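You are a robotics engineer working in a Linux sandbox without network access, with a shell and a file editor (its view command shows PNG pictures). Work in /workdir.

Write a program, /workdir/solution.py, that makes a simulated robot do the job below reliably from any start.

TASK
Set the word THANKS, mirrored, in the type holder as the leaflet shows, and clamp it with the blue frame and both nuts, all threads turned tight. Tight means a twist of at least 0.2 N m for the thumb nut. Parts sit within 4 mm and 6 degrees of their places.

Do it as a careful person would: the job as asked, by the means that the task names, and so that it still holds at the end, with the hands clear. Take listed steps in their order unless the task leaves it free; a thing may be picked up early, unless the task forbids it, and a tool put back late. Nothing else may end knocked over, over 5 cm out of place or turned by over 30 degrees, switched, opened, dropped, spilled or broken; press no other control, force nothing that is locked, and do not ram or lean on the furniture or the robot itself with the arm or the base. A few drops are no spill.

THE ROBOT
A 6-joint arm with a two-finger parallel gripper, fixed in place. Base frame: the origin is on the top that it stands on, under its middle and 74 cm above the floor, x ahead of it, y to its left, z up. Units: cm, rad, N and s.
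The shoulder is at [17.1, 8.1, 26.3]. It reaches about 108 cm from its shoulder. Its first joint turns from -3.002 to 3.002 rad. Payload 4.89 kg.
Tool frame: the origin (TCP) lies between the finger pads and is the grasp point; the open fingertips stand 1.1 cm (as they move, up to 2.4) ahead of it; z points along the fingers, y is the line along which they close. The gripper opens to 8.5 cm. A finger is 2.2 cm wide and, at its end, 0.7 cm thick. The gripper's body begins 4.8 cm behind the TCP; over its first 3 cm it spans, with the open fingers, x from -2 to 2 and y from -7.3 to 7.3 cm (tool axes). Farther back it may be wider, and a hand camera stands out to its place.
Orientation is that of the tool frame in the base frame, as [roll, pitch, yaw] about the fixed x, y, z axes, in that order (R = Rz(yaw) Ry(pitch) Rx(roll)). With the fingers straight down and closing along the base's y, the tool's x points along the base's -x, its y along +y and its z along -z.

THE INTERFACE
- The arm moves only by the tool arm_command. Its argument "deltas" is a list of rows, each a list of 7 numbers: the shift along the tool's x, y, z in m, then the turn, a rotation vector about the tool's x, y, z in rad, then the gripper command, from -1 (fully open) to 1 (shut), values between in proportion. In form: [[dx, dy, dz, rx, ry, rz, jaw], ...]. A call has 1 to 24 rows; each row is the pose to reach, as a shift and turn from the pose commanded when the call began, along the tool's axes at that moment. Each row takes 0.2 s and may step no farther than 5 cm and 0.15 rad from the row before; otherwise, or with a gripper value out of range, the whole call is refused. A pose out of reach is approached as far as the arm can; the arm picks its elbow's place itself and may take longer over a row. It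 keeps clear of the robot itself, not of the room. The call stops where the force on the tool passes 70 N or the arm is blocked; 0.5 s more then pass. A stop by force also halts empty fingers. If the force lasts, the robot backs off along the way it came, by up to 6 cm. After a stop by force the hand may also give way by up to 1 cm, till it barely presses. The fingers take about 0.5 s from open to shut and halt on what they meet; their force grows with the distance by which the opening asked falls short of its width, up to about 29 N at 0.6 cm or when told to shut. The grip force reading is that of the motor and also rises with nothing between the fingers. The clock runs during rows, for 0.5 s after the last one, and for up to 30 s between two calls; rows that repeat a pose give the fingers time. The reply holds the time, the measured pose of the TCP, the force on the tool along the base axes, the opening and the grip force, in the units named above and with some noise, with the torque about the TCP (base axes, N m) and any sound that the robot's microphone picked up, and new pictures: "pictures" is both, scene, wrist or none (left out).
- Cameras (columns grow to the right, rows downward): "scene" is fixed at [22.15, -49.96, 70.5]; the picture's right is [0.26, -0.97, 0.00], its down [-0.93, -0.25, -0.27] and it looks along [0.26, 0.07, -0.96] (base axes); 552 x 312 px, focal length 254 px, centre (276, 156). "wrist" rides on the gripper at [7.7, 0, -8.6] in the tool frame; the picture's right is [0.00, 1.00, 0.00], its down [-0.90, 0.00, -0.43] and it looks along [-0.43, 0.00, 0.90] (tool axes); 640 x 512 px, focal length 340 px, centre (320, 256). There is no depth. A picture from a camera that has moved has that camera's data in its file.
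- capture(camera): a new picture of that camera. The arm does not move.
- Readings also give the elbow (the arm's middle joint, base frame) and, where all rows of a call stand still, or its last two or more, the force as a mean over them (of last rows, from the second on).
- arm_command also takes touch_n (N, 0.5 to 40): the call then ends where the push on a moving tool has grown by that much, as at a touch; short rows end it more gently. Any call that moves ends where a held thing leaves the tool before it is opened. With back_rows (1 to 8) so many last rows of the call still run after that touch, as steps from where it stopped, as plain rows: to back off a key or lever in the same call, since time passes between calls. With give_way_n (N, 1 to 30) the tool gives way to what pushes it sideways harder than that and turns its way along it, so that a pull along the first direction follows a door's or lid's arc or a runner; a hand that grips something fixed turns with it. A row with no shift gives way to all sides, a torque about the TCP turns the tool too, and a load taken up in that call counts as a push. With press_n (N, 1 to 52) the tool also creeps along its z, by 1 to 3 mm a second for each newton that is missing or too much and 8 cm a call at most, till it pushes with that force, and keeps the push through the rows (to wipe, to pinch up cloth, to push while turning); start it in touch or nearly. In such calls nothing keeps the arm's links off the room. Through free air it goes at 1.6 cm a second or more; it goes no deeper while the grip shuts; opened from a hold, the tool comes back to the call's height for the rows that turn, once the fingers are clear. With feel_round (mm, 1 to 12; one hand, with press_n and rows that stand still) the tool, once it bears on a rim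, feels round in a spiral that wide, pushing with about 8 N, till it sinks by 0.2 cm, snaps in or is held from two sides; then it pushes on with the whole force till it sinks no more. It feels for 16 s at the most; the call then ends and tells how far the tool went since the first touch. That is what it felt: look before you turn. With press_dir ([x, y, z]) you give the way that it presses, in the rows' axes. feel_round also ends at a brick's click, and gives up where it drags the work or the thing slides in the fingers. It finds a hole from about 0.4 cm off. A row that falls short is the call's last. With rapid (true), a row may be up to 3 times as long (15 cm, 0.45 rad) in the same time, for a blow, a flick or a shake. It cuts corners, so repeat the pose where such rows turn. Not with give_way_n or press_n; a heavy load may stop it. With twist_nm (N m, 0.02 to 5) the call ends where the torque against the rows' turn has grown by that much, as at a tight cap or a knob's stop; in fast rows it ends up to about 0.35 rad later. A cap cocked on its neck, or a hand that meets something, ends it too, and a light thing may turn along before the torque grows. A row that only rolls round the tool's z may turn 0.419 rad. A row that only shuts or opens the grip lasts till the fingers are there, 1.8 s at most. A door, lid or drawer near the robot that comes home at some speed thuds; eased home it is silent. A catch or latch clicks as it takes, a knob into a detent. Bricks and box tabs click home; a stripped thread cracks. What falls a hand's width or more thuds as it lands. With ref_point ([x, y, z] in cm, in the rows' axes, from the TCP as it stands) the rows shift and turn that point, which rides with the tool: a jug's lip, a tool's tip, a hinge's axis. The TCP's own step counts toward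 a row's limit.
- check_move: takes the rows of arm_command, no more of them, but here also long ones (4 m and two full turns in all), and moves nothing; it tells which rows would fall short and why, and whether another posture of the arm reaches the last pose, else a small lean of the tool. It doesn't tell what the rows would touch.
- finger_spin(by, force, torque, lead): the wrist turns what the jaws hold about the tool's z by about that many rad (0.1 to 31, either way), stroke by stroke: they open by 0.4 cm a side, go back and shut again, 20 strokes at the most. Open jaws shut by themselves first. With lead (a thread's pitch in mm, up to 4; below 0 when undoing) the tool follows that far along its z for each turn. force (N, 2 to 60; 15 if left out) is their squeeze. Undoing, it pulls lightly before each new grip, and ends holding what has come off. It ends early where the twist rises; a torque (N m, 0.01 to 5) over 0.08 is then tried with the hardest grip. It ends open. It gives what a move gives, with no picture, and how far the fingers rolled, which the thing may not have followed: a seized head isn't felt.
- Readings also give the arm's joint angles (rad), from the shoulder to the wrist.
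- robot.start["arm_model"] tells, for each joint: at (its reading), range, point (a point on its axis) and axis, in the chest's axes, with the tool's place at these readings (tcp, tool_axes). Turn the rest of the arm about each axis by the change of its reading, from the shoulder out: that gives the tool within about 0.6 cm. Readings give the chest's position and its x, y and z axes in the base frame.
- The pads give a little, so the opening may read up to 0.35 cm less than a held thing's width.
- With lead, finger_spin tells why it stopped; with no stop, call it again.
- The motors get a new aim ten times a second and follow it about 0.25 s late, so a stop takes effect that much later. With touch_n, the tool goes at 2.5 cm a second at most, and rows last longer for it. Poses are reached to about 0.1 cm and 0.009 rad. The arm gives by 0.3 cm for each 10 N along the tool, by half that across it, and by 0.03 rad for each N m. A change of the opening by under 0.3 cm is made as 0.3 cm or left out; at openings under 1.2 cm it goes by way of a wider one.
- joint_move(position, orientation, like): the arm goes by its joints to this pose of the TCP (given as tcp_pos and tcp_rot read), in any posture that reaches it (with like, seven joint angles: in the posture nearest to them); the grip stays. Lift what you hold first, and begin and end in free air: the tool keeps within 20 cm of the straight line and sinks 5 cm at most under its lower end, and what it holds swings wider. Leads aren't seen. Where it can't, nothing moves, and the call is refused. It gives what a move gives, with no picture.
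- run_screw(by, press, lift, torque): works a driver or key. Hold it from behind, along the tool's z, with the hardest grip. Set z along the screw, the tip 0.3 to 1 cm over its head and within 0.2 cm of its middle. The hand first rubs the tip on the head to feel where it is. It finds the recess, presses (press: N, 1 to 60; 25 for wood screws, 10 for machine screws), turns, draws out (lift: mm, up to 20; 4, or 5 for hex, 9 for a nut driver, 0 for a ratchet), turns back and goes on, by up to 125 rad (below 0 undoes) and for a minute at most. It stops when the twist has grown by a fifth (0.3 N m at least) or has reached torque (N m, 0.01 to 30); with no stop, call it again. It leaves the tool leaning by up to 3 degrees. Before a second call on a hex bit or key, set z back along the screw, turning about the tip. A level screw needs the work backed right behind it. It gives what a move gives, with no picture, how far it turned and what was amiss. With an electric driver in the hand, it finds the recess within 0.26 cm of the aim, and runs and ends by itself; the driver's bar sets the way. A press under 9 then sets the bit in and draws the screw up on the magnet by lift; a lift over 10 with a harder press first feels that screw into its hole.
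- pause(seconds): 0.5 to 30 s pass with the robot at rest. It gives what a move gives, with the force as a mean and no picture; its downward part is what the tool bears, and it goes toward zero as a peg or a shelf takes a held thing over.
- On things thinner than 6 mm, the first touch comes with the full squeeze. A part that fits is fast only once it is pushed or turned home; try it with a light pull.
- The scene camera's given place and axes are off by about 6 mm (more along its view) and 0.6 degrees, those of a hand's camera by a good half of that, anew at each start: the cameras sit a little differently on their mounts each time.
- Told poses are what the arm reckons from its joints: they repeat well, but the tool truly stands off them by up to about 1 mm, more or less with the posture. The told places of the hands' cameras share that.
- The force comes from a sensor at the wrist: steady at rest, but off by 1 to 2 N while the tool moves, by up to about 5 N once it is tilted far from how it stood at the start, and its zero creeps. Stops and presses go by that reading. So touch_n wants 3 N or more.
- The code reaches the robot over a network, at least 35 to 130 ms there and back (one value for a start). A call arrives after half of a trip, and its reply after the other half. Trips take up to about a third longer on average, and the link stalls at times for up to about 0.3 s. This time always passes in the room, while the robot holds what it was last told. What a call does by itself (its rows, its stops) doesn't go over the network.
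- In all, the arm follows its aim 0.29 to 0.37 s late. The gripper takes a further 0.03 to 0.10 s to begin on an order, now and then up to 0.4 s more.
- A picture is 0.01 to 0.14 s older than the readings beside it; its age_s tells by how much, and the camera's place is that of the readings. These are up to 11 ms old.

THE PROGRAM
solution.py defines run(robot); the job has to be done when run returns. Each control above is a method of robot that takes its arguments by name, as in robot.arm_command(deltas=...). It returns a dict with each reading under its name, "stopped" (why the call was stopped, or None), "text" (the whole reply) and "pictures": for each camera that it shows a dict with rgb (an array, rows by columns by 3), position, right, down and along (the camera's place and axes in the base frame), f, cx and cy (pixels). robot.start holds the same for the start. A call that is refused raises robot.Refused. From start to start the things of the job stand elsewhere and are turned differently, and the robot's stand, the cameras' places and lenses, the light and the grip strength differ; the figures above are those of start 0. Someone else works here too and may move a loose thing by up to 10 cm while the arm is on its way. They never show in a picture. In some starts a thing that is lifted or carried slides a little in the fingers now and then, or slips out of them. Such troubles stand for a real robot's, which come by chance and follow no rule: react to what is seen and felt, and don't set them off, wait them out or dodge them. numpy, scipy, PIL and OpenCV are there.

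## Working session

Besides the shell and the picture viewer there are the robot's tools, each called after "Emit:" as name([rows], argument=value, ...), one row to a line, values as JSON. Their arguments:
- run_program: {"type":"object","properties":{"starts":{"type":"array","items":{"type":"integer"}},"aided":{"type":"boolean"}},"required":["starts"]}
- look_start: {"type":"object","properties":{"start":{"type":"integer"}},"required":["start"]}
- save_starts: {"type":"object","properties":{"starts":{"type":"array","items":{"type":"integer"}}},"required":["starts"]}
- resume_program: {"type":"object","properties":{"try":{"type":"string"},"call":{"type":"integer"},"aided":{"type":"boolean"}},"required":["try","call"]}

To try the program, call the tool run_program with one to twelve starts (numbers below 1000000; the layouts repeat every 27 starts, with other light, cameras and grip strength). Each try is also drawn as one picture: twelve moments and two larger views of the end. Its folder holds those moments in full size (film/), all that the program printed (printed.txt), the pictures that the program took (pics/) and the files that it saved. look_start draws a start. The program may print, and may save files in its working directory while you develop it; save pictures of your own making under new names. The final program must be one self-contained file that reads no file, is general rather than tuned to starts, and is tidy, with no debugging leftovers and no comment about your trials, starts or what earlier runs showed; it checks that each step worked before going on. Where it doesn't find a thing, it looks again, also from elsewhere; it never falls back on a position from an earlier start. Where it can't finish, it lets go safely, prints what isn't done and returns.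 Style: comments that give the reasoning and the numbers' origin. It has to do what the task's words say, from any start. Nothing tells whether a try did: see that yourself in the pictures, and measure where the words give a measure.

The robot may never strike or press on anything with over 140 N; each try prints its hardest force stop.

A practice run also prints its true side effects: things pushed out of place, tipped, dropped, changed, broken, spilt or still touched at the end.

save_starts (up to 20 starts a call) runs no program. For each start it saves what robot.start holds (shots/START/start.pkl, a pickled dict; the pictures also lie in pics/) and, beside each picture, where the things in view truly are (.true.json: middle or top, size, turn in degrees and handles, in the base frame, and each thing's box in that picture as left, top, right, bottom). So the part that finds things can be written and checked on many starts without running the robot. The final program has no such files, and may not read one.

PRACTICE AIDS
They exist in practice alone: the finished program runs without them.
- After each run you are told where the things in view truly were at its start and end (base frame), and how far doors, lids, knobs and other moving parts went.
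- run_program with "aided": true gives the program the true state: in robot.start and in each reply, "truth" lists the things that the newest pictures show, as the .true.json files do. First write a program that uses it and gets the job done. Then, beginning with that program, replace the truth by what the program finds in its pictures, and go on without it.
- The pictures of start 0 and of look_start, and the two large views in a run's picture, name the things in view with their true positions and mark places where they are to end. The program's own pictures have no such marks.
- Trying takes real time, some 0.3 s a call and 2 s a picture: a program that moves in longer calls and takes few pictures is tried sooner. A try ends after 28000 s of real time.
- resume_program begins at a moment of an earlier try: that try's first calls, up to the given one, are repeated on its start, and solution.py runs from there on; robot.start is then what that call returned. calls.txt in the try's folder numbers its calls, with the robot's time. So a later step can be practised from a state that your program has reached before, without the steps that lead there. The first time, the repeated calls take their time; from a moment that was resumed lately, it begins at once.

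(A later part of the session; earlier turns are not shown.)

Emit:
run_program(starts=[24])

```text
start 24: the program ran to its end; ended at 1350 s after 436 calls; force stops 0; side effects: none; picture: runs/012_start24/film.png
truly, at the start (base frame, cm): type holder middle [29.4, -48.9, 1.6], turned 108.0 degrees; brass letter k middle [42.5, -82.3, 2.1], turned 174.0 degrees; brass letter n middle [50.5, -64.5, 1.3], turned -147.0 degrees; brass letter a middle [43.2, -69.2, 2.1], turned 116.0 degrees; brass letter h middle [44.5, -60.1, 1.3], turned 25.0 degrees; brass letter t middle [47.0, -51.2, 1.3], turned 35.0 degrees; steel spacer middle [21.8, -73.6, 1.1], turned 3.0 degrees; clamp frame middle [33.1, -27.3, 1.5], turned 176.0 degrees; thumb nut middle [37.2, -17.2, 0.7], turned 53.0 degrees; thumb nut middle [41.8, -10.5, 0.7], turned -158.0 degrees; leaflet middle [2.3, -51.6, 13.3], turned 81.0 degrees; brass letter l middle [29.1, -75.5, 2.1], turned 90.0 degrees
truly, at the end (base frame, cm): type holder middle [29.5, -48.6, 1.6], turned 108.0 degrees; brass letter s middle [36.2, -52.5, 2.0], turned 107.0 degrees; brass letter k middle [35.7, -50.8, 2.0], turned 107.0 degrees; brass letter n middle [35.1, -48.8, 2.0], turned 107.0 degrees; brass letter a middle [34.4, -46.8, 2.0], turned 108.0 degrees; brass letter h middle [33.8, -44.9, 2.0], turned 107.0 degrees; brass letter t middle [33.2, -43.0, 2.0], turned 108.0 degrees; steel spacer middle [32.8, -41.5, 1.8], turned 107.0 degrees; clamp frame middle [34.6, -47.1, 1.7], turned 107.0 degrees; thumb nut middle [37.6, -57.0, 2.6], turned 43.0 degrees; thumb nut middle [31.3, -37.1, 2.6], turned -140.0 degrees; brass letter l middle [29.1, -75.5, 2.1], turned 90.0 degrees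; frame rest middle [33.0, -27.3, 0.6], turned 176.0 degrees; type board middle [35.5, -75.5, 0.6], turned 90.0 degrees; leaflet middle [2.3, -51.6, 13.3], turned 81.0 degrees; brass letter e middle [41.9, -75.5, 2.1], turned 90.0 degrees
THANKS is set and clamped, and both nuts are tight.
```

```bash
cd /workdir; sed -n '/STEP setting the T/,$p' runs/012_start24/notes.txt | cut -c1-230; grep -E "closed|left" runs/012_start24/notes.txt | head -14
```

```text
229 STEP setting the T 383.4
229 plan T@(47.0,-51.2,0.00 y34 t0) m0.84 slant 0 2.2 3.9000000000000004 None
232 hover T 0.97 0.79 [-0.02 0.03 -0.00 -0.00 0.00 1.24]
239 gripped False 2.21 2.2
243 held T 0.96 [-0.06 -0.00 -0.10 -0.45 -0.88 -0.04]
243 holder 0.92 [-0.04 -0.00 -0.07]
249 held T 0.89 [-0.06 0.06 -0.13 0.68 -1.27 -0.30]
249 holder 0.84 [0.01 -0.00 0.05]
255 lowered [0.08 -0.02 -0.00] [0.4, -0.8, 0.5]
257 closed up [0.01 -0.01 -0.06] [-0.5, 0.4, 0.3]
260 holder 0.87 [0.01 0.02 -0.05]
260 left T 0.97 [0.04 -0.02 0.00 0.00 0.00 0.01]
260 STEP setting the spacer 429.0
268 examined dark 0.69 spacer@(21.8,-73.6,0.00 y3 t0) m0.74
268 plan spacer@(21.8,-73.6,0.00 y3 t0) m0.74 slant 0 2.2 3.9000000000000004 None
271 hover spacer 0.69 0.69 [-0.04 -0.01 -0.00 0.00 0.00 -0.10]
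278 gripped False 2.21 2.2
281 spacer [-0.73 -0.86]
284 holder 0.85 [-0.01 -0.00 0.12]
290 holder 0.94 [-0.01 -0.01 -0.09]
296 closed up [0.03 -0.02 -0.04] [-0.1, 0.2, -0.3]
302 lowered [0.04 0.01 0.02] [0.2, 0.1, 0.4]
305 holder 0.86 [0.00 0.01 0.06]
305 left spacer 0.57 [0.04 0.05 0.00 -0.00 0.00 -0.27]
305 STEP laying the frame on 503.0
305 plan frame@(33.0,-27.2,1.20 y176 t0) m1.00 slant 0 4.0 5.7 None
308 hover frame 0.84 0.85 [-0.07 0.02 -0.00 0.00 -0.00 0.02]
315 gripped False 4.0 4.0
319 held frame 0.83 [0.01 -0.02 0.01 -1.20 -0.66 0.23]
319 holder 0.91 [0.02 -0.01 0.01]
325 held frame 0.87 [-0.01 -0.00 -0.07 -0.91 -0.20 0.31]
325 holder 0.83 [-0.02 0.01 -0.07]
335 lowered [-0.04 -0.06 0.02] [-0.2, 0.1, 0.4]
338 holder 0.89 [-0.02 -0.01 0.05]
338 left frame 0.91 [-0.05 -0.03 0.00 -0.00 0.00 -0.08]
338 STEP screwing on the nut by the S 550.5
343 examined grey 1.06 nut@(37.2,-17.2,0.00 y-0 t0) m0.85
343 plan nut@(37.2,-17.2,0.00 y-0 t0) m0.85 slant 0 2.58 4.28 None
346 hover nut 0.85 0.85 [-0.03 0.02 0.00 -0.00 0.00 0.00]
353 gripped False 2.56 2.58
357 held nut 0.88 [-0.01 0.03 -0.14 0.50 -0.30 -0.11]
357 holder 0.84 [0.00 0.01 0.07]
359 held nut 0.88 [-0.07 0.02 -0.20 0.17 0.24 -0.00]
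359 holder 0.89 [0.00 0.02 -0.06]
365 held nut 0.88 [-0.07 0.02 -0.21 0.19 0.22 -0.00]
365 holder 0.77 [0.00 -0.04 -0.12]
371 lowered [-0.03 0.03 -0.22] [0.5, 0.0, 0.5]
372 spin [37.60 -57.12 5.24] , -26.29, 58.49]; chest position: [0.02, -0.0, 26.28]; chest axes: [[1.0, 0.0, 0.0], [0.0, 1.0, 0.0], [0.0, 0.0, 1.0]]; fingers rolled: 18.326; strokes: 7
373 spin [37.66 -57.18 4.97] 8, -26.48, 58.3]; chest position: [0.02, -0.0, 26.28]; chest axes: [[1.0, 0.0, 0.0], [0.0, 1.0, 0.0], [0.0, 0.0, 1.0]]; fingers rolled: 15.708; strokes: 6
374 spin [37.69 -57.16 4.71] 4.8, -26.61, 58.3]; chest position: [0.02, -0.0, 26.28]; chest axes: [[1.0, 0.0, 0.0], [0.0, 1.0, 0.0], [0.0, 0.0, 1.0]]; fingers rolled: 7.54; strokes: 9
375 spin [37.66 -57.09 4.63] .8, -26.61, 58.3]; chest position: [0.02, -0.0, 26.28]; chest axes: [[1.0, 0.0, 0.0], [0.0, 1.0, 0.0], [0.0, 0.0, 1.0]]; fingers rolled: 11.99; strokes: 7
376 STOPPED the twist at the wrist rose to the torque asked for [37.66, -57.14, 4.44] 3.84
376 spin [37.66 -57.14 4.44] es: [[1.0, 0.0, 0.0], [0.0, 1.0, 0.0], [0.0, 0.0, 1.0]]; fingers rolled: 10.245; strokes: 9; stopped: the twist at the wrist rose to the torque asked for
377 STEP screwing on the nut by the spacer 953.1
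382 examined grey 1.02 nut@(41.8,-10.5,0.00 y0 t0) m0.85
382 plan nut@(41.8,-10.5,0.00 y0 t0) m0.85 slant 0 2.58 4.28 None
385 hover nut 0.89 0.89 [-0.01 0.02 0.00 0.00 0.00 -0.00]
392 gripped False 2.56 2.58
396 held nut 0.88 [0.01 0.01 -0.06 -0.21 0.67 0.12]
396 holder 0.92 [-0.00 -0.05 0.19]
402 held nut 0.88 [-0.01 0.02 -0.09 -0.04 0.97 0.00]
402 holder 0.9 [-0.00 -0.04 0.10]
408 lowered [0.02 0.00 -0.15] [0.2, -0.5, -2.5]
409 spin [31.13 -37.33 5.03] 9, -16.29, 65.2]; chest position: [0.02, -0.0, 26.28]; chest axes: [[1.0, 0.0, 0.0], [0.0, 1.0, 0.0], [0.0, 0.0, 1.0]]; fingers rolled: 18.326; strokes: 7
410 spin [31.18 -37.29 4.79] , -16.62, 65.01]; chest position: [0.02, -0.0, 26.28]; chest axes: [[1.0, 0.0, 0.0], [0.0, 1.0, 0.0], [0.0, 0.0, 1.0]]; fingers rolled: 15.708; strokes: 6
411 STOPPED it turns too hard, or the strokes slip, at about 0.25 N m [31.18, -37.29, 4.7] 3.84
411 spin [31.18 -37.29 4.70] [1.0, 0.0, 0.0], [0.0, 1.0, 0.0], [0.0, 0.0, 1.0]]; fingers rolled: 2.601; strokes: 3; stopped: it turns too hard, or the strokes slip, at about 0.25 N m
412 STEP tightening the nut by the S 1159.8
415 holder 0.9 [0.12 0.02 -0.30]
415 nut 0.94 [0.03 0.02 0.00 -0.00 0.00 0.00]
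421 STOPPED the twist at the wrist rose to the torque asked for [37.63, -57.06, 4.74] 3.84
421 spin [37.63 -57.06 4.74] axes: [[1.0, 0.0, 0.0], [0.0, 1.0, 0.0], [0.0, 0.0, 1.0]]; fingers rolled: 2.95; strokes: 4; stopped: the twist at the wrist rose to the torque asked for
422 STEP tightening the nut by the spacer 1202.5
425 holder 0.83 [-0.05 -0.03 -0.11]
425 nut 0.95 [0.01 0.02 0.01 -0.00 0.00 0.00]
431 spin [31.24 -37.25 4.62] 8, -16.69, 64.92]; chest position: [0.02, -0.0, 26.28]; chest axes: [[1.0, 0.0, 0.0], [0.0, 1.0, 0.0], [0.0, 0.0, 1.0]]; fingers rolled: 12.06; strokes: 7
432 STOPPED the twist at the wrist rose to the torque asked for [31.34, -37.12, 4.36] 3.9
432 spin [31.34 -37.12 4.36] xes: [[1.0, 0.0, 0.0], [0.0, 1.0, 0.0], [0.0, 0.0, 1.0]]; fingers rolled: 7.191; strokes: 8; stopped: the twist at the wrist rose to the torque asked for
433 PRINT THANKS is set and clamped, and both nuts are tight.
102 closed up [-0.09 0.01 -0.05] [-0.1, 0.7, 0.0]
105 left S 0.9 [0.08 0.00 -0.00 0.00 0.00 0.46]
133 closed up [-0.05 0.04 -0.07] [-0.1, -0.2, 0.3]
136 left K 0.94 [0.03 0.05 -0.00 0.00 0.00 -0.07]
164 closed up [0.00 -0.00 -0.04] [0.1, 0.4, -0.4]
167 left N 0.97 [0.02 0.02 0.00 0.00 0.00 0.21]
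195 closed up [0.01 -0.01 -0.02] [0.1, -0.4, -0.4]
198 left A 0.95 [0.01 -0.02 -0.00 -0.00 0.00 -0.05]
226 closed up [0.10 0.06 -0.03] [0.1, 1.0, -0.6]
229 left H 0.96 [-0.05 0.05 0.00 0.00 0.00 0.02]
257 closed up [0.01 -0.01 -0.06] [-0.5, 0.4, 0.3]
260 left T 0.97 [0.04 -0.02 0.00 0.00 0.00 0.01]
296 closed up [0.03 -0.02 -0.04] [-0.1, 0.2, -0.3]
305 left spacer 0.57 [0.04 0.05 0.00 -0.00 0.00 -0.27]
```

View /workdir/runs/012_start24/film.png

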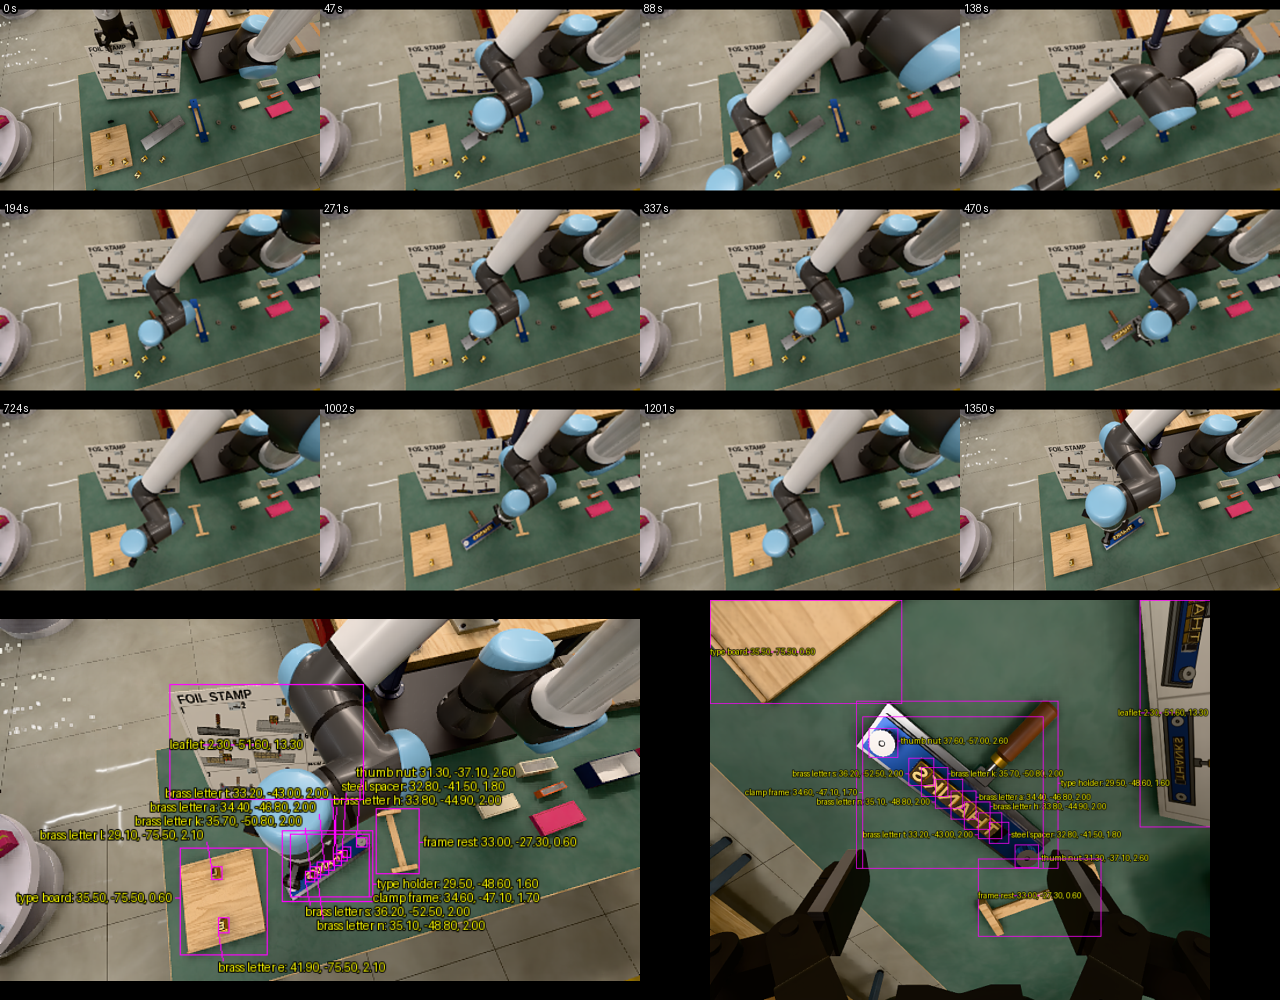

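```bash
cd /workdir && wc -l src/*.py && cat build.sh && cat src/a_geometry.py src/b_arm.py
```

```text
  127 src/a_geometry.py
  214 src/b_arm.py
  158 src/c_parts.py
  174 src/d_camera.py
  135 src/e_finding.py
  205 src/f_small.py
  132 src/g_grips.py
  301 src/h_bench.py
  339 src/i_job.py
 1785 total
#!/bin/bash
cd /workdir
if [ "$1" = final ]; then cat src/*.py | grep -v '#D$' > solution.py; else cat src/*.py rec.py > solution.py; fi
python3 -c "import ast;ast.parse(open('solution.py').read())"; python3 -m pyflakes solution.py 2>/dev/null | head; wc -l solution.py
"""Set THANKS, mirrored, in the type holder and clamp it with the frame and both nuts.

The leaflet's order: S and K, N and A, H and T, the spacer, the frame, the nuts.
Seen with the handle pointing away, S stands at the left end of the pocket, the
spacer at the right end, and the letters' heads point to the handle.

All things are found with the hand camera.  The fits leave about 0.5 mm of play,
so each part is lined up in a picture that shows it in the fingers together with
the holder.  Lengths are in cm, angles in rad, forces in N.
"""
import collections
import functools
import itertools

import cv2
import numpy as np
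from scipy.ndimage import gaussian_filter1d
from scipy.spatial.transform import Rotation

UP = np.array([0.0, 0.0, 1.0])
deg = np.radians


class Trouble(Exception):
    """A step cannot be done."""


class Mishap(Trouble):
    """A step went wrong in a way that a new try may mend."""


# ---------------------------------------------------------------- geometry

def turn(x=0.0, y=0.0, z=0.0):
    """The matrix of a rotation vector."""
    return cv2.Rodrigues(np.array([x, y, z], float))[0]


def turn_of(R):
    return Rotation.from_matrix(R).as_rotvec()


def norm(v):
    return float(np.linalg.norm(v))


def heading(v):
    return float(np.arctan2(v[1], v[0]))


def ring(count, start=0.0):
    """So many angles, evenly round the circle."""
    return start + np.arange(count) * 2 * np.pi / count


class Pose:
    """A rigid placement; `pose @ x` carries another pose, or points, along."""

    def __init__(self, p=(0, 0, 0), R=np.eye(3)):
        self.p, self.R = np.array(p, float), np.array(R, float)

    def __matmul__(self, other):
        if isinstance(other, Pose):
            return Pose(self @ other.p, self.R @ other.R)
        return np.asarray(other, float) @ self.R.T + self.p

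    def inv(self):
        return Pose(-self.R.T @ self.p, self.R.T)

    def nudged(self, step):
        """Shifted and turned by six numbers along the pose's own axes."""
        return self @ Pose(step[:3], turn(*step[3:]))

    def step_to(self, other):
        rel = self.inv() @ other
        return np.r_[rel.p, turn_of(rel.R)]

    def shifted(self, shift):
        return Pose(self.p + shift, self.R)

    def at_height(self, z):
        return Pose([self.p[0], self.p[1], z], self.R)

    def levelled(self):
        return flat(*self.p, self.yaw)

    @property
    def yaw(self):
        return heading(self.R[:, 0])

    @property
    def tilt(self):
        return float(np.arccos(np.clip(self.R[2, 2], -1, 1)))


def flat(x, y, z=0.0, yaw=0.0):
    return Pose([x, y, z], turn(z=yaw))


def fingers_down(yaw):
    """Tool axes with the fingers straight down and the camera towards yaw."""
    return turn(z=yaw) @ np.diag([1.0, -1.0, -1.0])


def box(x, y, z):
    """A box as its lowest and highest corner; a single number stands for plus and minus."""
    return np.array([(-s, s) if np.isscalar(s) else sorted(s) for s in (x, y, z)], float).T


def corners(solid):
    return np.array(list(itertools.product(*solid.T)))


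def placed(pose, solids):
    return [(pose, solid) for solid in solids]


def grown(solids, margin):
    return [(pose, solid + [[-margin], [margin]]) for pose, solid in solids]


def distance_to(points, solid):
    """Signed distance of points from a box."""
    d = np.maximum(solid[0] - points, points - solid[1])
    return np.linalg.norm(np.maximum(d, 0), axis=-1) + np.minimum(d.max(-1), 0)


# ---------------------------------------------------------------- the arm

# Link lengths as robot.start["arm_model"] gives them: the first axis at the
# shoulder's height, upper arm, forearm, and the wrist's three offsets.
SHOULDER = np.array([6.0, 0.0, 26.3])
UPPER_ARM, FOREARM, WRIST_SIDE, WRIST_OUT, WRIST_TO_TCP = 42.5, 39.2, 13.4, 10.0, 24.2
ELBOW_RANGE = (0.22, 2.80)   # a little inside the joint's 0.03 to 2.86
ROLL_LIMIT = 3.02            # the last joint ends at 3.05
PEDESTAL = box((-20, 15.3), (-22, 14.5), (0, 10))   # the robot's stand, measured in pictures
WIDE = 8.5


def fingertip(opening):
    """How far the fingertips stand ahead of the TCP: they swing on a 5.7 cm link,
    from 1.1 cm when open to 2.4 cm when shut."""
    return 2.42 - 5.7 + np.sqrt(5.7 ** 2 - (opening / 2 - 0.63) ** 2)


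def arm_axes(base, pitch):
    """Outward and sideways in the arm's plane, and the way of the wrist's middle link."""
    out = np.array([np.cos(base), np.sin(base), 0.0])
    return out, np.array([-out[1], out[0], 0.0]), out * np.cos(pitch) - UP * np.sin(pitch)


class Posture:
    """The elbow-up posture of a tool pose.  `wrist` is the tool's pitch in the arm's
    plane, its lean out of that plane and the last joint's angle."""

    def __init__(self, tool):
        x, z = tool.R[:, 0], tool.R[:, 2]
        self.centre = tool.p - WRIST_TO_TCP * z
        v = self.centre - SHOULDER
        base = heading(v) - np.arcsin(WRIST_SIDE / max(norm(v[:2]), WRIST_SIDE))
        pitch = np.arctan2(-z @ arm_axes(base, 0)[0], -z[2])
        out, self.side, self.link = arm_axes(base, pitch)
        roll = np.arctan2(np.cross(x, self.link) @ z, -self.link @ x)
        self.wrist = np.array([pitch, -np.arcsin(np.clip(z @ self.side, -1, 1)), roll])
        v = v - WRIST_OUT * self.link
        cos = ((v @ out) ** 2 + v[2] ** 2 - UPPER_ARM ** 2 - FOREARM ** 2) / (2 * UPPER_ARM * FOREARM)
        self.bend = np.arccos(np.clip(cos, -1, 1))
        rise = np.arctan2(v @ out, v[2]) - np.arctan2(
            FOREARM * np.sin(self.bend), UPPER_ARM + FOREARM * np.cos(self.bend))
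        self.elbow = SHOULDER + UPPER_ARM * (out * np.sin(rise) + UP * np.cos(rise))
        self.reachable = (ELBOW_RANGE[0] < self.bend < ELBOW_RANGE[1] and abs(roll) < ROLL_LIMIT
                          and abs(self.wrist[1]) < 1.1 and rise > -1.3)


def tool_from_wrist(p, wrist):
    """The inverse of Posture.wrist: the tool's pose at p."""
    pitch, lean, roll = wrist
    v = p - SHOULDER
    base = heading(v) - np.arcsin(np.clip((WRIST_SIDE - WRIST_TO_TCP * np.sin(lean)) / norm(v[:2]), -1, 1))
    _, side, link = arm_axes(base, pitch)
    z = np.cross(side, link) * np.cos(lean) - side * np.sin(lean)
    x = turn(*(z * roll)) @ -link
    return Pose(p, np.column_stack([x, np.cross(z, x), z]))


@functools.lru_cache(None)
def hand_balls(opening):
    """The hand as balls (x, y, z, radius) in the tool frame; sizes from the robot's
    description and from pictures.  The fingers are exact, the rest has some margin."""
    o, tip = opening / 2, fingertip(opening)
    balls = [(x, s * (o + dy), tip - dz, 0.0) for s in (1, -1) for x in np.linspace(-1.1, 1.1, 5)
             for dy, dz in ((0, 0), (0.7, 0), (0, 0.7), (0.7, 0.7), (0, 1.3), (1.2, 1.3), (1.2, 2.2), (1.2, 3.1))]
    for s in (1, -1):
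        balls += [(0, s * (o + 0.8), tip - 5.2, 1.9), (0, s * (4.4 + 0.2 * o), -6.5, 2.3), (0, s * 2, -7, 2.3)]
    balls += [(0, 0, -11.5, 4.2), (0, 0, -15.5, 4.6), (8.3, 0, -10.2, 3.0), (5, 0, -12, 2.5)]
    return np.array(balls)


class Room:
    """What the robot has to keep clear of: a floor, its stand, its own upper arm and
    the given solids (pairs of pose and box)."""

    def __init__(self, solids, floor=0.0):
        poses, boxes = zip((Pose(), PEDESTAL), *solids)
        self.places, self.axes = np.array([[pose.p] for pose in poses]), np.array([pose.R for pose in poses])
        self.boxes, self.floor = np.array(boxes).transpose(1, 0, 2)[:, :, None], floor

    def clearance(self, tool, opening, load=np.zeros((0, 3))):
        """The least gap at this pose, far below zero if it is out of reach.  `load` is
        points of a held part, in the tool frame."""
        posture = Posture(tool)
        if not posture.reachable:
            return -99.0
        hand = hand_balls(round(opening, 1))
        middle = posture.centre - WRIST_OUT * posture.link
        first = middle - WRIST_SIDE * posture.side
        wrist = [posture.centre + d * tool.R[:, 2] for d in (4, 0, -3)]
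        wrist += [middle + d * posture.link for d in (5, 0, -2)]
        forearm = [first + d * posture.side for d in (9, 4.5, -2)]
        forearm += [first + t * (posture.elbow - first) for t in np.arange(0, 0.8, 0.1)]
        points = np.vstack([tool @ load, tool @ hand[:, :3], wrist, forearm])
        # The links have a radius of 4 cm; the rest is margin.
        radii = np.r_[np.zeros(len(load)), hand[:, 3], [5.2] * len(wrist), [5.5] * len(forearm)]
        gaps = np.minimum(distance_to((points - self.places) @ self.axes, self.boxes).min(0), points[:, 2] - self.floor)
        # The upper arm swings in the same plane as the hand.
        upper = SHOULDER + WRIST_SIDE * posture.side + np.outer(np.linspace(0, 0.6, 5), posture.elbow - SHOULDER)
        apart = np.linalg.norm(points[:-len(forearm), None] - upper, axis=2).min(1) - 6.5
        return min((gaps - radii).min(), (apart - radii[:len(apart)]).min())


def sweep(start, end, step, turn_step=0.13):
    """Poses along the straight line from start to end, one for each row.  The wrist's
    angles change evenly, so the last joint never passes through its stop."""
    w0, w1 = Posture(start).wrist, Posture(end).wrist
    count = max(1, int(np.ceil(norm(end.p - start.p) / step)), int(norm(turn_of(start.R.T @ end.R)) / turn_step))
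    while True:
        poses = [tool_from_wrist(start.p + t * (end.p - start.p), w0 + t * (w1 - w0))
                 for t in np.linspace(0, 1, count + 1)]
        worst = max(norm(turn_of(a.R.T @ b.R)) for a, b in zip(poses, poses[1:]))
        if worst <= turn_step or count > 200:
            return poses[1:]
        count = max(count + 1, int(count * worst / turn_step))


def route(start, end, clearance):
    """Poses to go by in straight lines, ending with `end`.  Detours are grown from both
    ends: first lifts, then places drawn by lot.  None if there is no way."""
    ends = [(pose, max(0.7 - clearance(pose), 0)) for pose in (start, end)]

    def free(pose):
        # 0.5 has to be left; near an end that has less, that much less.
        excuses = [lack * (1 - np.linalg.norm(near.step_to(pose) * [1, 1, 1, 6, 6, 6]) / 14) for near, lack in ends]
        return clearance(pose) + np.clip(max(excuses), 0, 6) > 0.5

    def clear(a, b):
        poses = sweep(a, b, 1.5, 0.08)
        return all(free(pose) for pose in poses[::4] + poses[2::4] + poses[1::2])

    def detours():
        for lift in (4, 9, 16, 26):
            for pose in (start, end):
                yield pose.shifted(UP * lift)
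        lot = np.random.default_rng(0)
        wrists = np.array([Posture(pose).wrist for pose in (start, end)])
        for count in range(500):
            t, stray = lot.choice([0, 0.5, 1]), min(0.3 + count / 100, 1.3)
            p = start.p + t * (end.p - start.p) + stray * lot.uniform([-20, -20, -3], [20, 20, 22])
            wrist = wrists[0] + lot.choice([t, lot.random()]) * (wrists[1] - wrists[0])
            yield tool_from_wrist(p, wrist * [lot.random(), lot.random(), 1] + stray * lot.normal(0, [0.2, 0.1, 0.5]))

    if clear(start, end):
        return [end]
    trees = [[start]], [[end]]
    for via in detours():
        if free(via):
            out, back = links = [next((path for path in tree[:12] if clear(path[-1], via)), None) for tree in trees]
            if out and back:
                return out[1:] + [via] + back[::-1]
            for tree, path in zip(trees, links):
                if path:
                    tree.append(path + [via])
    return None


class Arm:
    """Moves given as poses in the base frame, each from the last reading."""

    def __init__(self, robot):
        self.robot, self.reply, self.jaw = robot, robot.start, -1.0

    @property
    def tool(self):
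        return Pose(self.reply["tcp_pos"], Rotation.from_euler("xyz", self.reply["tcp_rot"]).as_matrix())

    @property
    def opening(self):
        return self.reply["opening"]

    def send(self, poses, **options):
        """One call; tells why it was stopped, if it was."""
        tool = self.tool
        rows = [[*map(float, tool.step_to(pose) * [0.01, 0.01, 0.01, 1, 1, 1]), self.jaw] for pose in poses]
        self.reply = self.robot.arm_command(deltas=rows, **options)
        return self.reply["stopped"]

    def follow(self, poses, **options):
        """Any number of rows.  Each call starts from where the last one really ended."""
        while poses:
            poses = sweep(self.tool, poses[0], 4.6, 0.135) + poses[1:]
            stopped = self.send(poses[:24], **options)
            if stopped:
                return stopped
            poses = poses[24:]
        return None

    def line(self, target, step=3.0, **options):
        return self.follow(sweep(self.tool, target, step), **options)

    def settle(self, target):
        """A move ends up to 1 mm and 0.009 rad off; take that out by the readings."""
        for _ in range(4):
            miss = self.tool.step_to(target)
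            if norm(miss[:3]) < 0.022 and norm(miss[3:]) < 0.002:
                return
            self.follow(sweep(self.tool, target, 1.0) + [target])

    def wait(self, rows=3, **options):
        return self.send([self.tool] * rows, **options)

    def set_opening(self, opening):
        jaw = float(np.clip(1 - 2 * opening / WIDE, -1, 1))
        if jaw != self.jaw:
            self.jaw = jaw
            self.wait()

    def spin(self, angle, twist, pitch):
        """Run a nut along its thread; the fingers are left open."""
        self.reply = self.robot.finger_spin(by=angle, torque=twist, lead=pitch)
        self.jaw = 1 - 2 * self.opening / WIDE
```

```bash
cd /workdir && cat src/i_job.py
```

```text
# ---------------------------------------------------------------- handling parts

HOVER = 4.3   # a carried part's underside on arriving: above the studs and the set letters


class Hand(Bench):
    """Taking parts up, seeing how they sit in the fingers, and putting them down."""
    midway = 0.0   # the tool's y at which the camera finds the middle between the pads

    def pick(self, piece, plan):
        shape, arm = piece.shape, self.arm
        arm.set_opening(plan.opening)
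        self.go(above(plan.pose @ plan.grip.pose, LIFT))
        # A last look: it sharpens the aim, and the piece may have been moved meanwhile.
        views, hiders = [self.look()], self.hiders(piece.centre)
        pose, bold = fit(views, shape, plan.pose, lying(0.3, 0.08), (8, 6, 4, 3, 2), hiders)
        note("hover", piece.name, round(bold, 2), round(edge_share(views, shape, pose, hiders), 2), plan.pose.step_to(pose))  #D
        if max(bold, edge_share(views, shape, pose, hiders)) < 0.5:
            self.miss(piece, "is no longer where it was seen")
        tool = pose @ plan.grip.pose
        self.move(above(tool, 2.5), 2.0)
        touched = self.move(tool, 0.6, touch_n=7)
        if not touched:
            arm.settle(tool)
            arm.set_opening(0)
        note("gripped", touched, arm.opening, plan.grip.width)  #D
        if touched or abs(arm.opening - plan.grip.width) > 0.3:
            arm.set_opening(plan.opening)
            self.move(above(tool, LIFT), 1.5)
            self.miss(piece, "could not be gripped")
        self.loose.remove(piece)
        self.held, self.grip = Piece(shape, (arm.tool.inv() @ pose).shifted([0, self.midway, 0])), plan.grip
        self.move(above(tool, LIFT), 1.2)

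    def aim(self, pose):
        """The tool's pose that brings the held part to this one."""
        return pose @ self.held.pose.inv()

    def let_go(self, lift=LIFT):
        """Open a little and draw back.  Returns the piece where it was left."""
        piece, self.held = self.held.carried_by(self.arm.tool), None
        self.arm.set_opening(self.arm.opening + 1.1)
        self.move(above(self.arm.tool, lift), 1.2)
        return piece

    def put_down(self, stop):
        self.go(above(self.aim(stop), LIFT))
        if not self.move(above(self.aim(stop), 0.5), 0.5, touch_n=4):
            self.move(self.aim(stop).shifted(-0.5 * UP), 0.12, touch_n=4)
        shape = self.held.shape
        note("put down", stop.step_to(self.arm.tool @ self.held.pose))  #D
        self.loose.append(Piece(shape, stop, 1.0))
        self.let_go()

    def put_aside(self):
        """Put the held piece down on a free place, the frame back on its rest."""
        shape, room = self.held.shape, self.travel_room()
        if shape is FRAME:
            stops = [self.frame_rest @ flat(0, 0, FRAME_LAID, yaw) for yaw in FRAME.turns]
        else:
            rest = min(resting_poses(shape), key=lambda rest: slant(self.aim(rest)))
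            stops = [flat(*place, 0, yaw) @ rest for place in self.free_places() for yaw in ring(8)]
        stops = [stop for stop in stops if room.clearance(above(self.aim(stop), LIFT), self.arm.opening) > 0.3]
        if not stops:
            raise Trouble(f"there is no place to put the {shape.name} down")
        self.put_down(min(stops, key=lambda stop: norm(self.arm.tool.step_to(self.aim(stop)) * [1, 1, 1, 3, 3, 3])))

    def fetch(self, shape, seat):
        """Take a part in a grip by which it can be set at `seat`, in the holder's frame.
        One that lies badly, or at the edge of reach, is first put down in a better place."""
        for _ in range(5):
            piece = self.locate(shape)
            self.examine_all(lambda spot: norm(spot.point - piece.centre) < 6.5 and shape is not FRAME)
            piece, plan = self.known(shape) or piece, None
            for margin in (WIDE_BERTH, 0.5):
                over_seat = Room(self.tall(margin))
                setting = [grip for grip in setting_grips(shape) if all(
                    over_seat.clearance(above(self.holder @ seat @ grip.pose, d), grip.width) > 0.3 for d in (0, 4))]
                plan = plan or plan_grip(piece, setting, Room(self.solids(piece, margin)), self.free_places(), self.crowding)
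            if not plan:
                self.miss(piece, "lies where the fingers cannot get at it")
            note("plan", piece, "slant", round(np.degrees(slant(plan.pose @ plan.grip.pose))), plan.grip.width, plan.opening, plan.stop)  #D
            self.pick(piece, plan)
            if not plan.stop:
                return
            self.put_down(plan.stop)
        raise Mishap(f"the {shape.name} did not come to stand well")

    def see_held(self, view):
        """Measure the held part.  Flat pads leave it free only to slide and to pitch between them."""
        shape, tool = self.held.shape, view.tool
        spread, hiders = np.array([0.3, 0.1, 0.15, 0.02, 0.1, 0.02]), self.set_solids()

        def tried(step):
            about = tool @ Pose(self.held.centre)
            guess = about.nudged(step) @ about.inv() @ tool @ self.held.pose
            return Piece(shape, *fit([view], shape, guess, spread, (6, 4, 3, 2), hiders, tool.R))

        seen = tried(np.zeros(6))
        if seen.merit < 0.7:
            slides = itertools.product((-0.6, -0.3, 0, 0.3, 0.6), [0], (0, 0.4, 0.8), [0], (-0.2, 0, 0.2), [0])
            seen = best_of([seen] + [tried(np.array(step)) for step in slides])
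        taken = tool @ self.grip.pose.inv()
        slid = taken.step_to(seen.pose)
        note("held", shape.name, round(seen.merit, 2), slid)  #D
        if seen.merit < 0.45 or norm(slid[:3]) > 0.8 or norm(slid[3:]) > deg(7):
            raise Mishap(f"the {shape.name} has shifted in the fingers")
        if shape is not FRAME and norm(slid[3:]) < deg(2.5):   # on a small part, this much is noise
            seen = Piece(shape, *fit([view], shape, Pose(seen.pose.p, taken.R), spread * [1, 1, 1, 1e-3, 1e-3, 1e-3],
                                     (4, 3, 2), hiders, tool.R))
        self.held = seen.carried_by(tool.inv())
        self.midway += 0.25 * (self.held.centre[1] - self.midway)
        if isinstance(shape, Sort) and (seen.pose.inv() @ tool @ [0, 0, 1.5])[0] - 1.1 < -shape.half:
            raise Mishap(f"the fingers stand out beside the {shape.name}")

    def check_spacer(self):
        """Of the black spacer in the fingers, the camera sees two sharp edges, and only
        against the table: the near one of its foot and the far one of its top.  They tell
        whether it sits as it was taken."""
        view = self.look()
        piece = self.held.carried_by(view.tool)
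        near = np.sign((piece.pose.inv() @ view.camera.p)[0]) * (piece.shape.half - 0.04)   # less the bevel
        misses = []
        for x, z in ((near, 0.04), (-near, piece.shape.top - 0.04)):
            edge = np.array([[x, y, z, 0, 1, 0] for y in np.linspace(-0.7, 0.7, 9)])
            match = Match(view, Shape("edge", [], bold=[edge]), piece.pose, 8)
            misses.append(np.median(match.miss) if match.weight.sum() > 4 else 99)
        note("spacer", np.array(misses))  #D
        # A pixel is 0.04 cm; a pixel more between the edges is 2 degrees of pitch.
        if max(np.abs(misses)) > 3 or abs(misses[0] - misses[1]) > 2:
            raise Mishap("the spacer has shifted in the fingers")

    def see_holder(self, view, more=()):
        """Measure the holder in the same picture; it is loose and may have been shifted."""
        hiders = self.set_solids() + list(more)
        if self.held:
            hiders += self.held.carried_by(view.tool).solids
        pose, met = fit([view], HOLDER, self.holder, lying(0.3, 0.02), (8, 6, 4, 3, 2), hiders)
        note("holder", round(met, 2), self.holder.step_to(pose)[[0, 1, 5]] * [1, 1, 57.3])  #D
        self.holder_sure = met > 0.45
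        if not self.holder_sure:
            raise Mishap("the holder is no longer where it was seen")
        self.holder = pose


# ---------------------------------------------------------------- the job

TWIST = 0.35   # N m: well over the 0.2 that counts as tight, and well under what the pads hold
PITCH = 1.0    # mm, the studs' M6 thread


class Job(Hand):
    """The steps of the leaflet."""

    def at(self, x, z, y=0.0):
        """The tool's pose that brings the held part to this place in the holder's frame."""
        return self.aim(self.holder @ Pose([x, y, z]))

    def where(self):
        """The held part's place in the holder's frame."""
        return (self.holder.inv() @ self.arm.tool @ self.held.pose).p

    def line_up(self, x, z, see_part=True):
        """Bring the held part over its place, by pictures that show it together with the holder."""
        for _ in range(4):
            if self.move(self.at(x, z), 0.6, touch_n=5):
                self.move(self.at(x, HOVER), 1.0)
                raise Mishap(f"the {self.held.name} met something above its place")
            view = self.look()
            if see_part:
                self.see_held(view)
            self.see_holder(view)
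            if norm(self.where() - [x, 0, z]) < 0.2:
                break
        self.arm.settle(self.at(x, z))

    def lower(self, x, seat, y=0.0):
        """Go down till the part bears on something.  Tells whether that is its seat."""
        self.move(self.at(x, seat - 0.4, y), 0.1, touch_n=4)
        note("lowered", self.where() - [x, y, seat], self.arm.reply["force"])  #D
        return self.where()[2] < seat + 0.2

    def close_up(self, x, z):
        """Slide the held part towards the S till the row is tight, which it should be at x."""
        for push in (3, 5):
            self.move(self.at(x - 0.3, z), 0.05, touch_n=push)
            note("closed up", self.where() - [x, 0, z], self.arm.reply["force"])  #D
            if self.where()[0] < x + 0.12:
                break

    def leave(self, place):
        """Let the held part go and see that it has stayed at its place."""
        piece = self.let_go(3.5)
        view = self.look()
        self.see_holder(view, piece.solids)
        pose, met = fit([view], piece.shape, self.holder @ place, lying(0.2, 0.02), (6, 4, 3, 2), self.set_solids())
        off = (self.holder @ place).step_to(pose)
        note("left", piece.name, round(met, 2), off)  #D
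        if met < 0.4 or norm(off[:2]) > 0.4:
            self.miss(piece, "does not sit in its place")
        self.set.append(Piece(piece.shape, self.holder.inv() @ pose))

    def set_sort(self, sort):
        """The pocket is 0.2 longer than the row.  Each letter goes down beside its place and
        is slid up to the others, so that all of this play is left for the spacer."""
        x = ROW_START + sum(2 * piece.shape.half for piece in self.set) + sort.half
        self.fetch(sort, Pose([x, 0, POCKET_FLOOR]))
        is_letter = bool(sort.face)
        if not is_letter:
            room = self.travel_room()
            self.go(max((self.at(x, HOVER, y) for y in (-5.5, 5.5)), key=lambda tool: min(room.clearance(tool, 2.2), 0.5)
                        + min(self.floor_room[self.map.cell(tool @ [-3.5, 0, 6])], 2)))
            self.check_spacer()
        self.go(self.at(x + 0.5, HOVER))
        self.line_up(x + 0.5, HOVER, is_letter)
        for _ in range(3):
            self.line_up(x + 0.4, PLATE_TOP + 0.3, is_letter)
            down_at = x + 0.4
            if not is_letter:   # feel for the T, and go down along its flank
                self.close_up(x, PLATE_TOP + 0.2)
                down_at = self.where()[0] + 0.05
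                self.arm.settle(self.at(down_at, PLATE_TOP + 0.2))
            if self.lower(down_at, POCKET_FLOOR):
                if is_letter:
                    self.close_up(x, self.where()[2] + 0.04)
                return self.leave(Pose([self.where()[0], 0, POCKET_FLOOR]))
            self.move(self.arm.tool.shifted(UP * 0.4), 0.4)
        self.move(self.at(x + 0.4, HOVER), 1.0)
        raise Mishap(f"the {sort.name} did not go into the pocket")

    def set_frame(self):
        """The window has 0.06 of play round the letters; if it catches, try a little aside."""
        self.fetch(FRAME, Pose([0, 0, FRAME_SEAT]))
        self.go(self.at(0, HOVER + 0.3))
        self.line_up(0, HOVER + 0.3)
        for x, y in ((0, 0), (0, 0.06), (0, -0.06), (0.07, 0), (-0.07, 0)):
            self.line_up(0, 3.65)
            self.arm.settle(self.at(x, 3.65, y))
            if self.lower(x, FRAME_SEAT, y):
                return self.leave(Pose([0, 0, FRAME_SEAT]))
            self.move(self.at(x, 3.65, y), 0.4)
        self.move(self.at(0, HOVER + 0.3), 1.0)
        raise Mishap("the frame did not go over the letters")

    def spin(self):
        """Turn the nut between the fingers till it is tight; the thread is about six turns long."""
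        self.held = None
        for _ in range(5):
            self.arm.spin(31.0, TWIST, PITCH)
            note("spin", self.arm.tool.p, self.arm.reply["text"][-150:].replace("\n", "; "))  #D
            if self.arm.reply["stopped"]:
                break
        tight = "twist" in (self.arm.reply["stopped"] or "")
        self.move(above(self.arm.tool, 4.0), 1.2)
        return tight

    def set_nut(self, x):
        self.fetch(NUT, Pose([x, 0, NUT_SEAT]))
        self.go(self.at(x, HOVER))
        self.line_up(x, HOVER)
        for _ in range(4):
            self.line_up(x, STUD_TOP + 0.3)
            if self.lower(x, NUT_START + 0.15):
                break
            self.move(self.at(x, STUD_TOP + 0.3), 0.4)
        else:
            self.move(self.at(x, HOVER), 1.0)
            raise Mishap("the nut did not go on its stud")
        self.set.append(Piece(NUT, Pose([x, 0, NUT_SEAT])))
        self.spin()

    def tighten(self, x):
        """See that a nut is down on the frame, and try it once more with the full twist."""
        room, place = self.travel_room(), Pose([x, 0, NUT_SEAT])
        grips = [grip for grip in setting_grips(NUT)[:4] if room.clearance(above(self.holder @ place @ grip.pose, 4), 4) > 0]
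        grip = min(grips, key=lambda grip: abs(Posture(self.holder @ place @ grip.pose).wrist[2]))
        self.arm.set_opening(3.9)
        self.go(above(self.holder @ place @ grip.pose, 4))
        view = self.look()
        self.see_holder(view)
        pose, met = fit([view], NUT, self.holder @ place, [0.05, 0.05, 0.4, 1e-4, 1e-4, 1e-4], (10, 8, 6, 4, 3, 2))
        note("nut", round(met, 2), (self.holder @ place).step_to(pose))  #D
        if met < 0.5:
            raise Trouble("a nut is not on its stud")
        if self.move(pose @ grip.pose, 0.6, touch_n=7):
            self.move(above(pose @ grip.pose, 4), 1.2)
            raise Mishap("the fingers met something beside a nut")
        self.arm.settle(pose @ grip.pose)
        if not self.spin() or pose.p[2] > NUT_SEAT + 0.25:
            raise Mishap("a nut is not yet tight on the frame")

    def attempt(self, step, *arguments):
        """Do a step; after a mishap, put things in order and begin it anew."""
        for _ in range(10):
            try:
                if self.held:
                    self.put_aside()
                if self.holder and not self.holder_sure:
                    self.survey_again()
                return step(*arguments)
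            except Mishap as mishap:
                print(f"Trying again: {mishap}.")
                last = mishap
        raise Trouble(last)

    def withdraw(self):
        """Leave nothing in the fingers, and take the hand up and away."""
        try:
            if self.held:
                self.put_aside()
        except Trouble:
            if self.held:
                self.arm.line(self.arm.tool.at_height(0), 0.3, touch_n=4)
                self.let_go()
        if self.holder:
            self.look_at(self.holder.p, 1, 20)


def run(robot):
    job = Job(robot)
    steps = [("finding the parts", job.take_stock)]
    steps += [(f"setting the {name}", job.set_sort, SORTS[name]) for name in ROW]
    steps += [("laying the frame on", job.set_frame)]
    steps += [(f"screwing on the nut by the {name}", job.set_nut, x) for name, x in STUDS]
    steps += [(f"tightening the nut by the {name}", job.tighten, x) for name, x in STUDS]
    try:
        while steps:
            note("STEP", steps[0][0], job.arm.reply["t"])  #D
            job.attempt(*steps[0][1:])
            steps.pop(0)
        print("THANKS is set and clamped, and both nuts are tight.")
    except (Trouble, robot.Refused) as trouble:
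        print(f"Stopped, because {trouble}.  Not done: {', '.join(step[0] for step in steps)}.")
    try:
        job.withdraw()
    except (Trouble, robot.Refused) as trouble:
        print(f"The hand could not be taken away, because {trouble}.")
```

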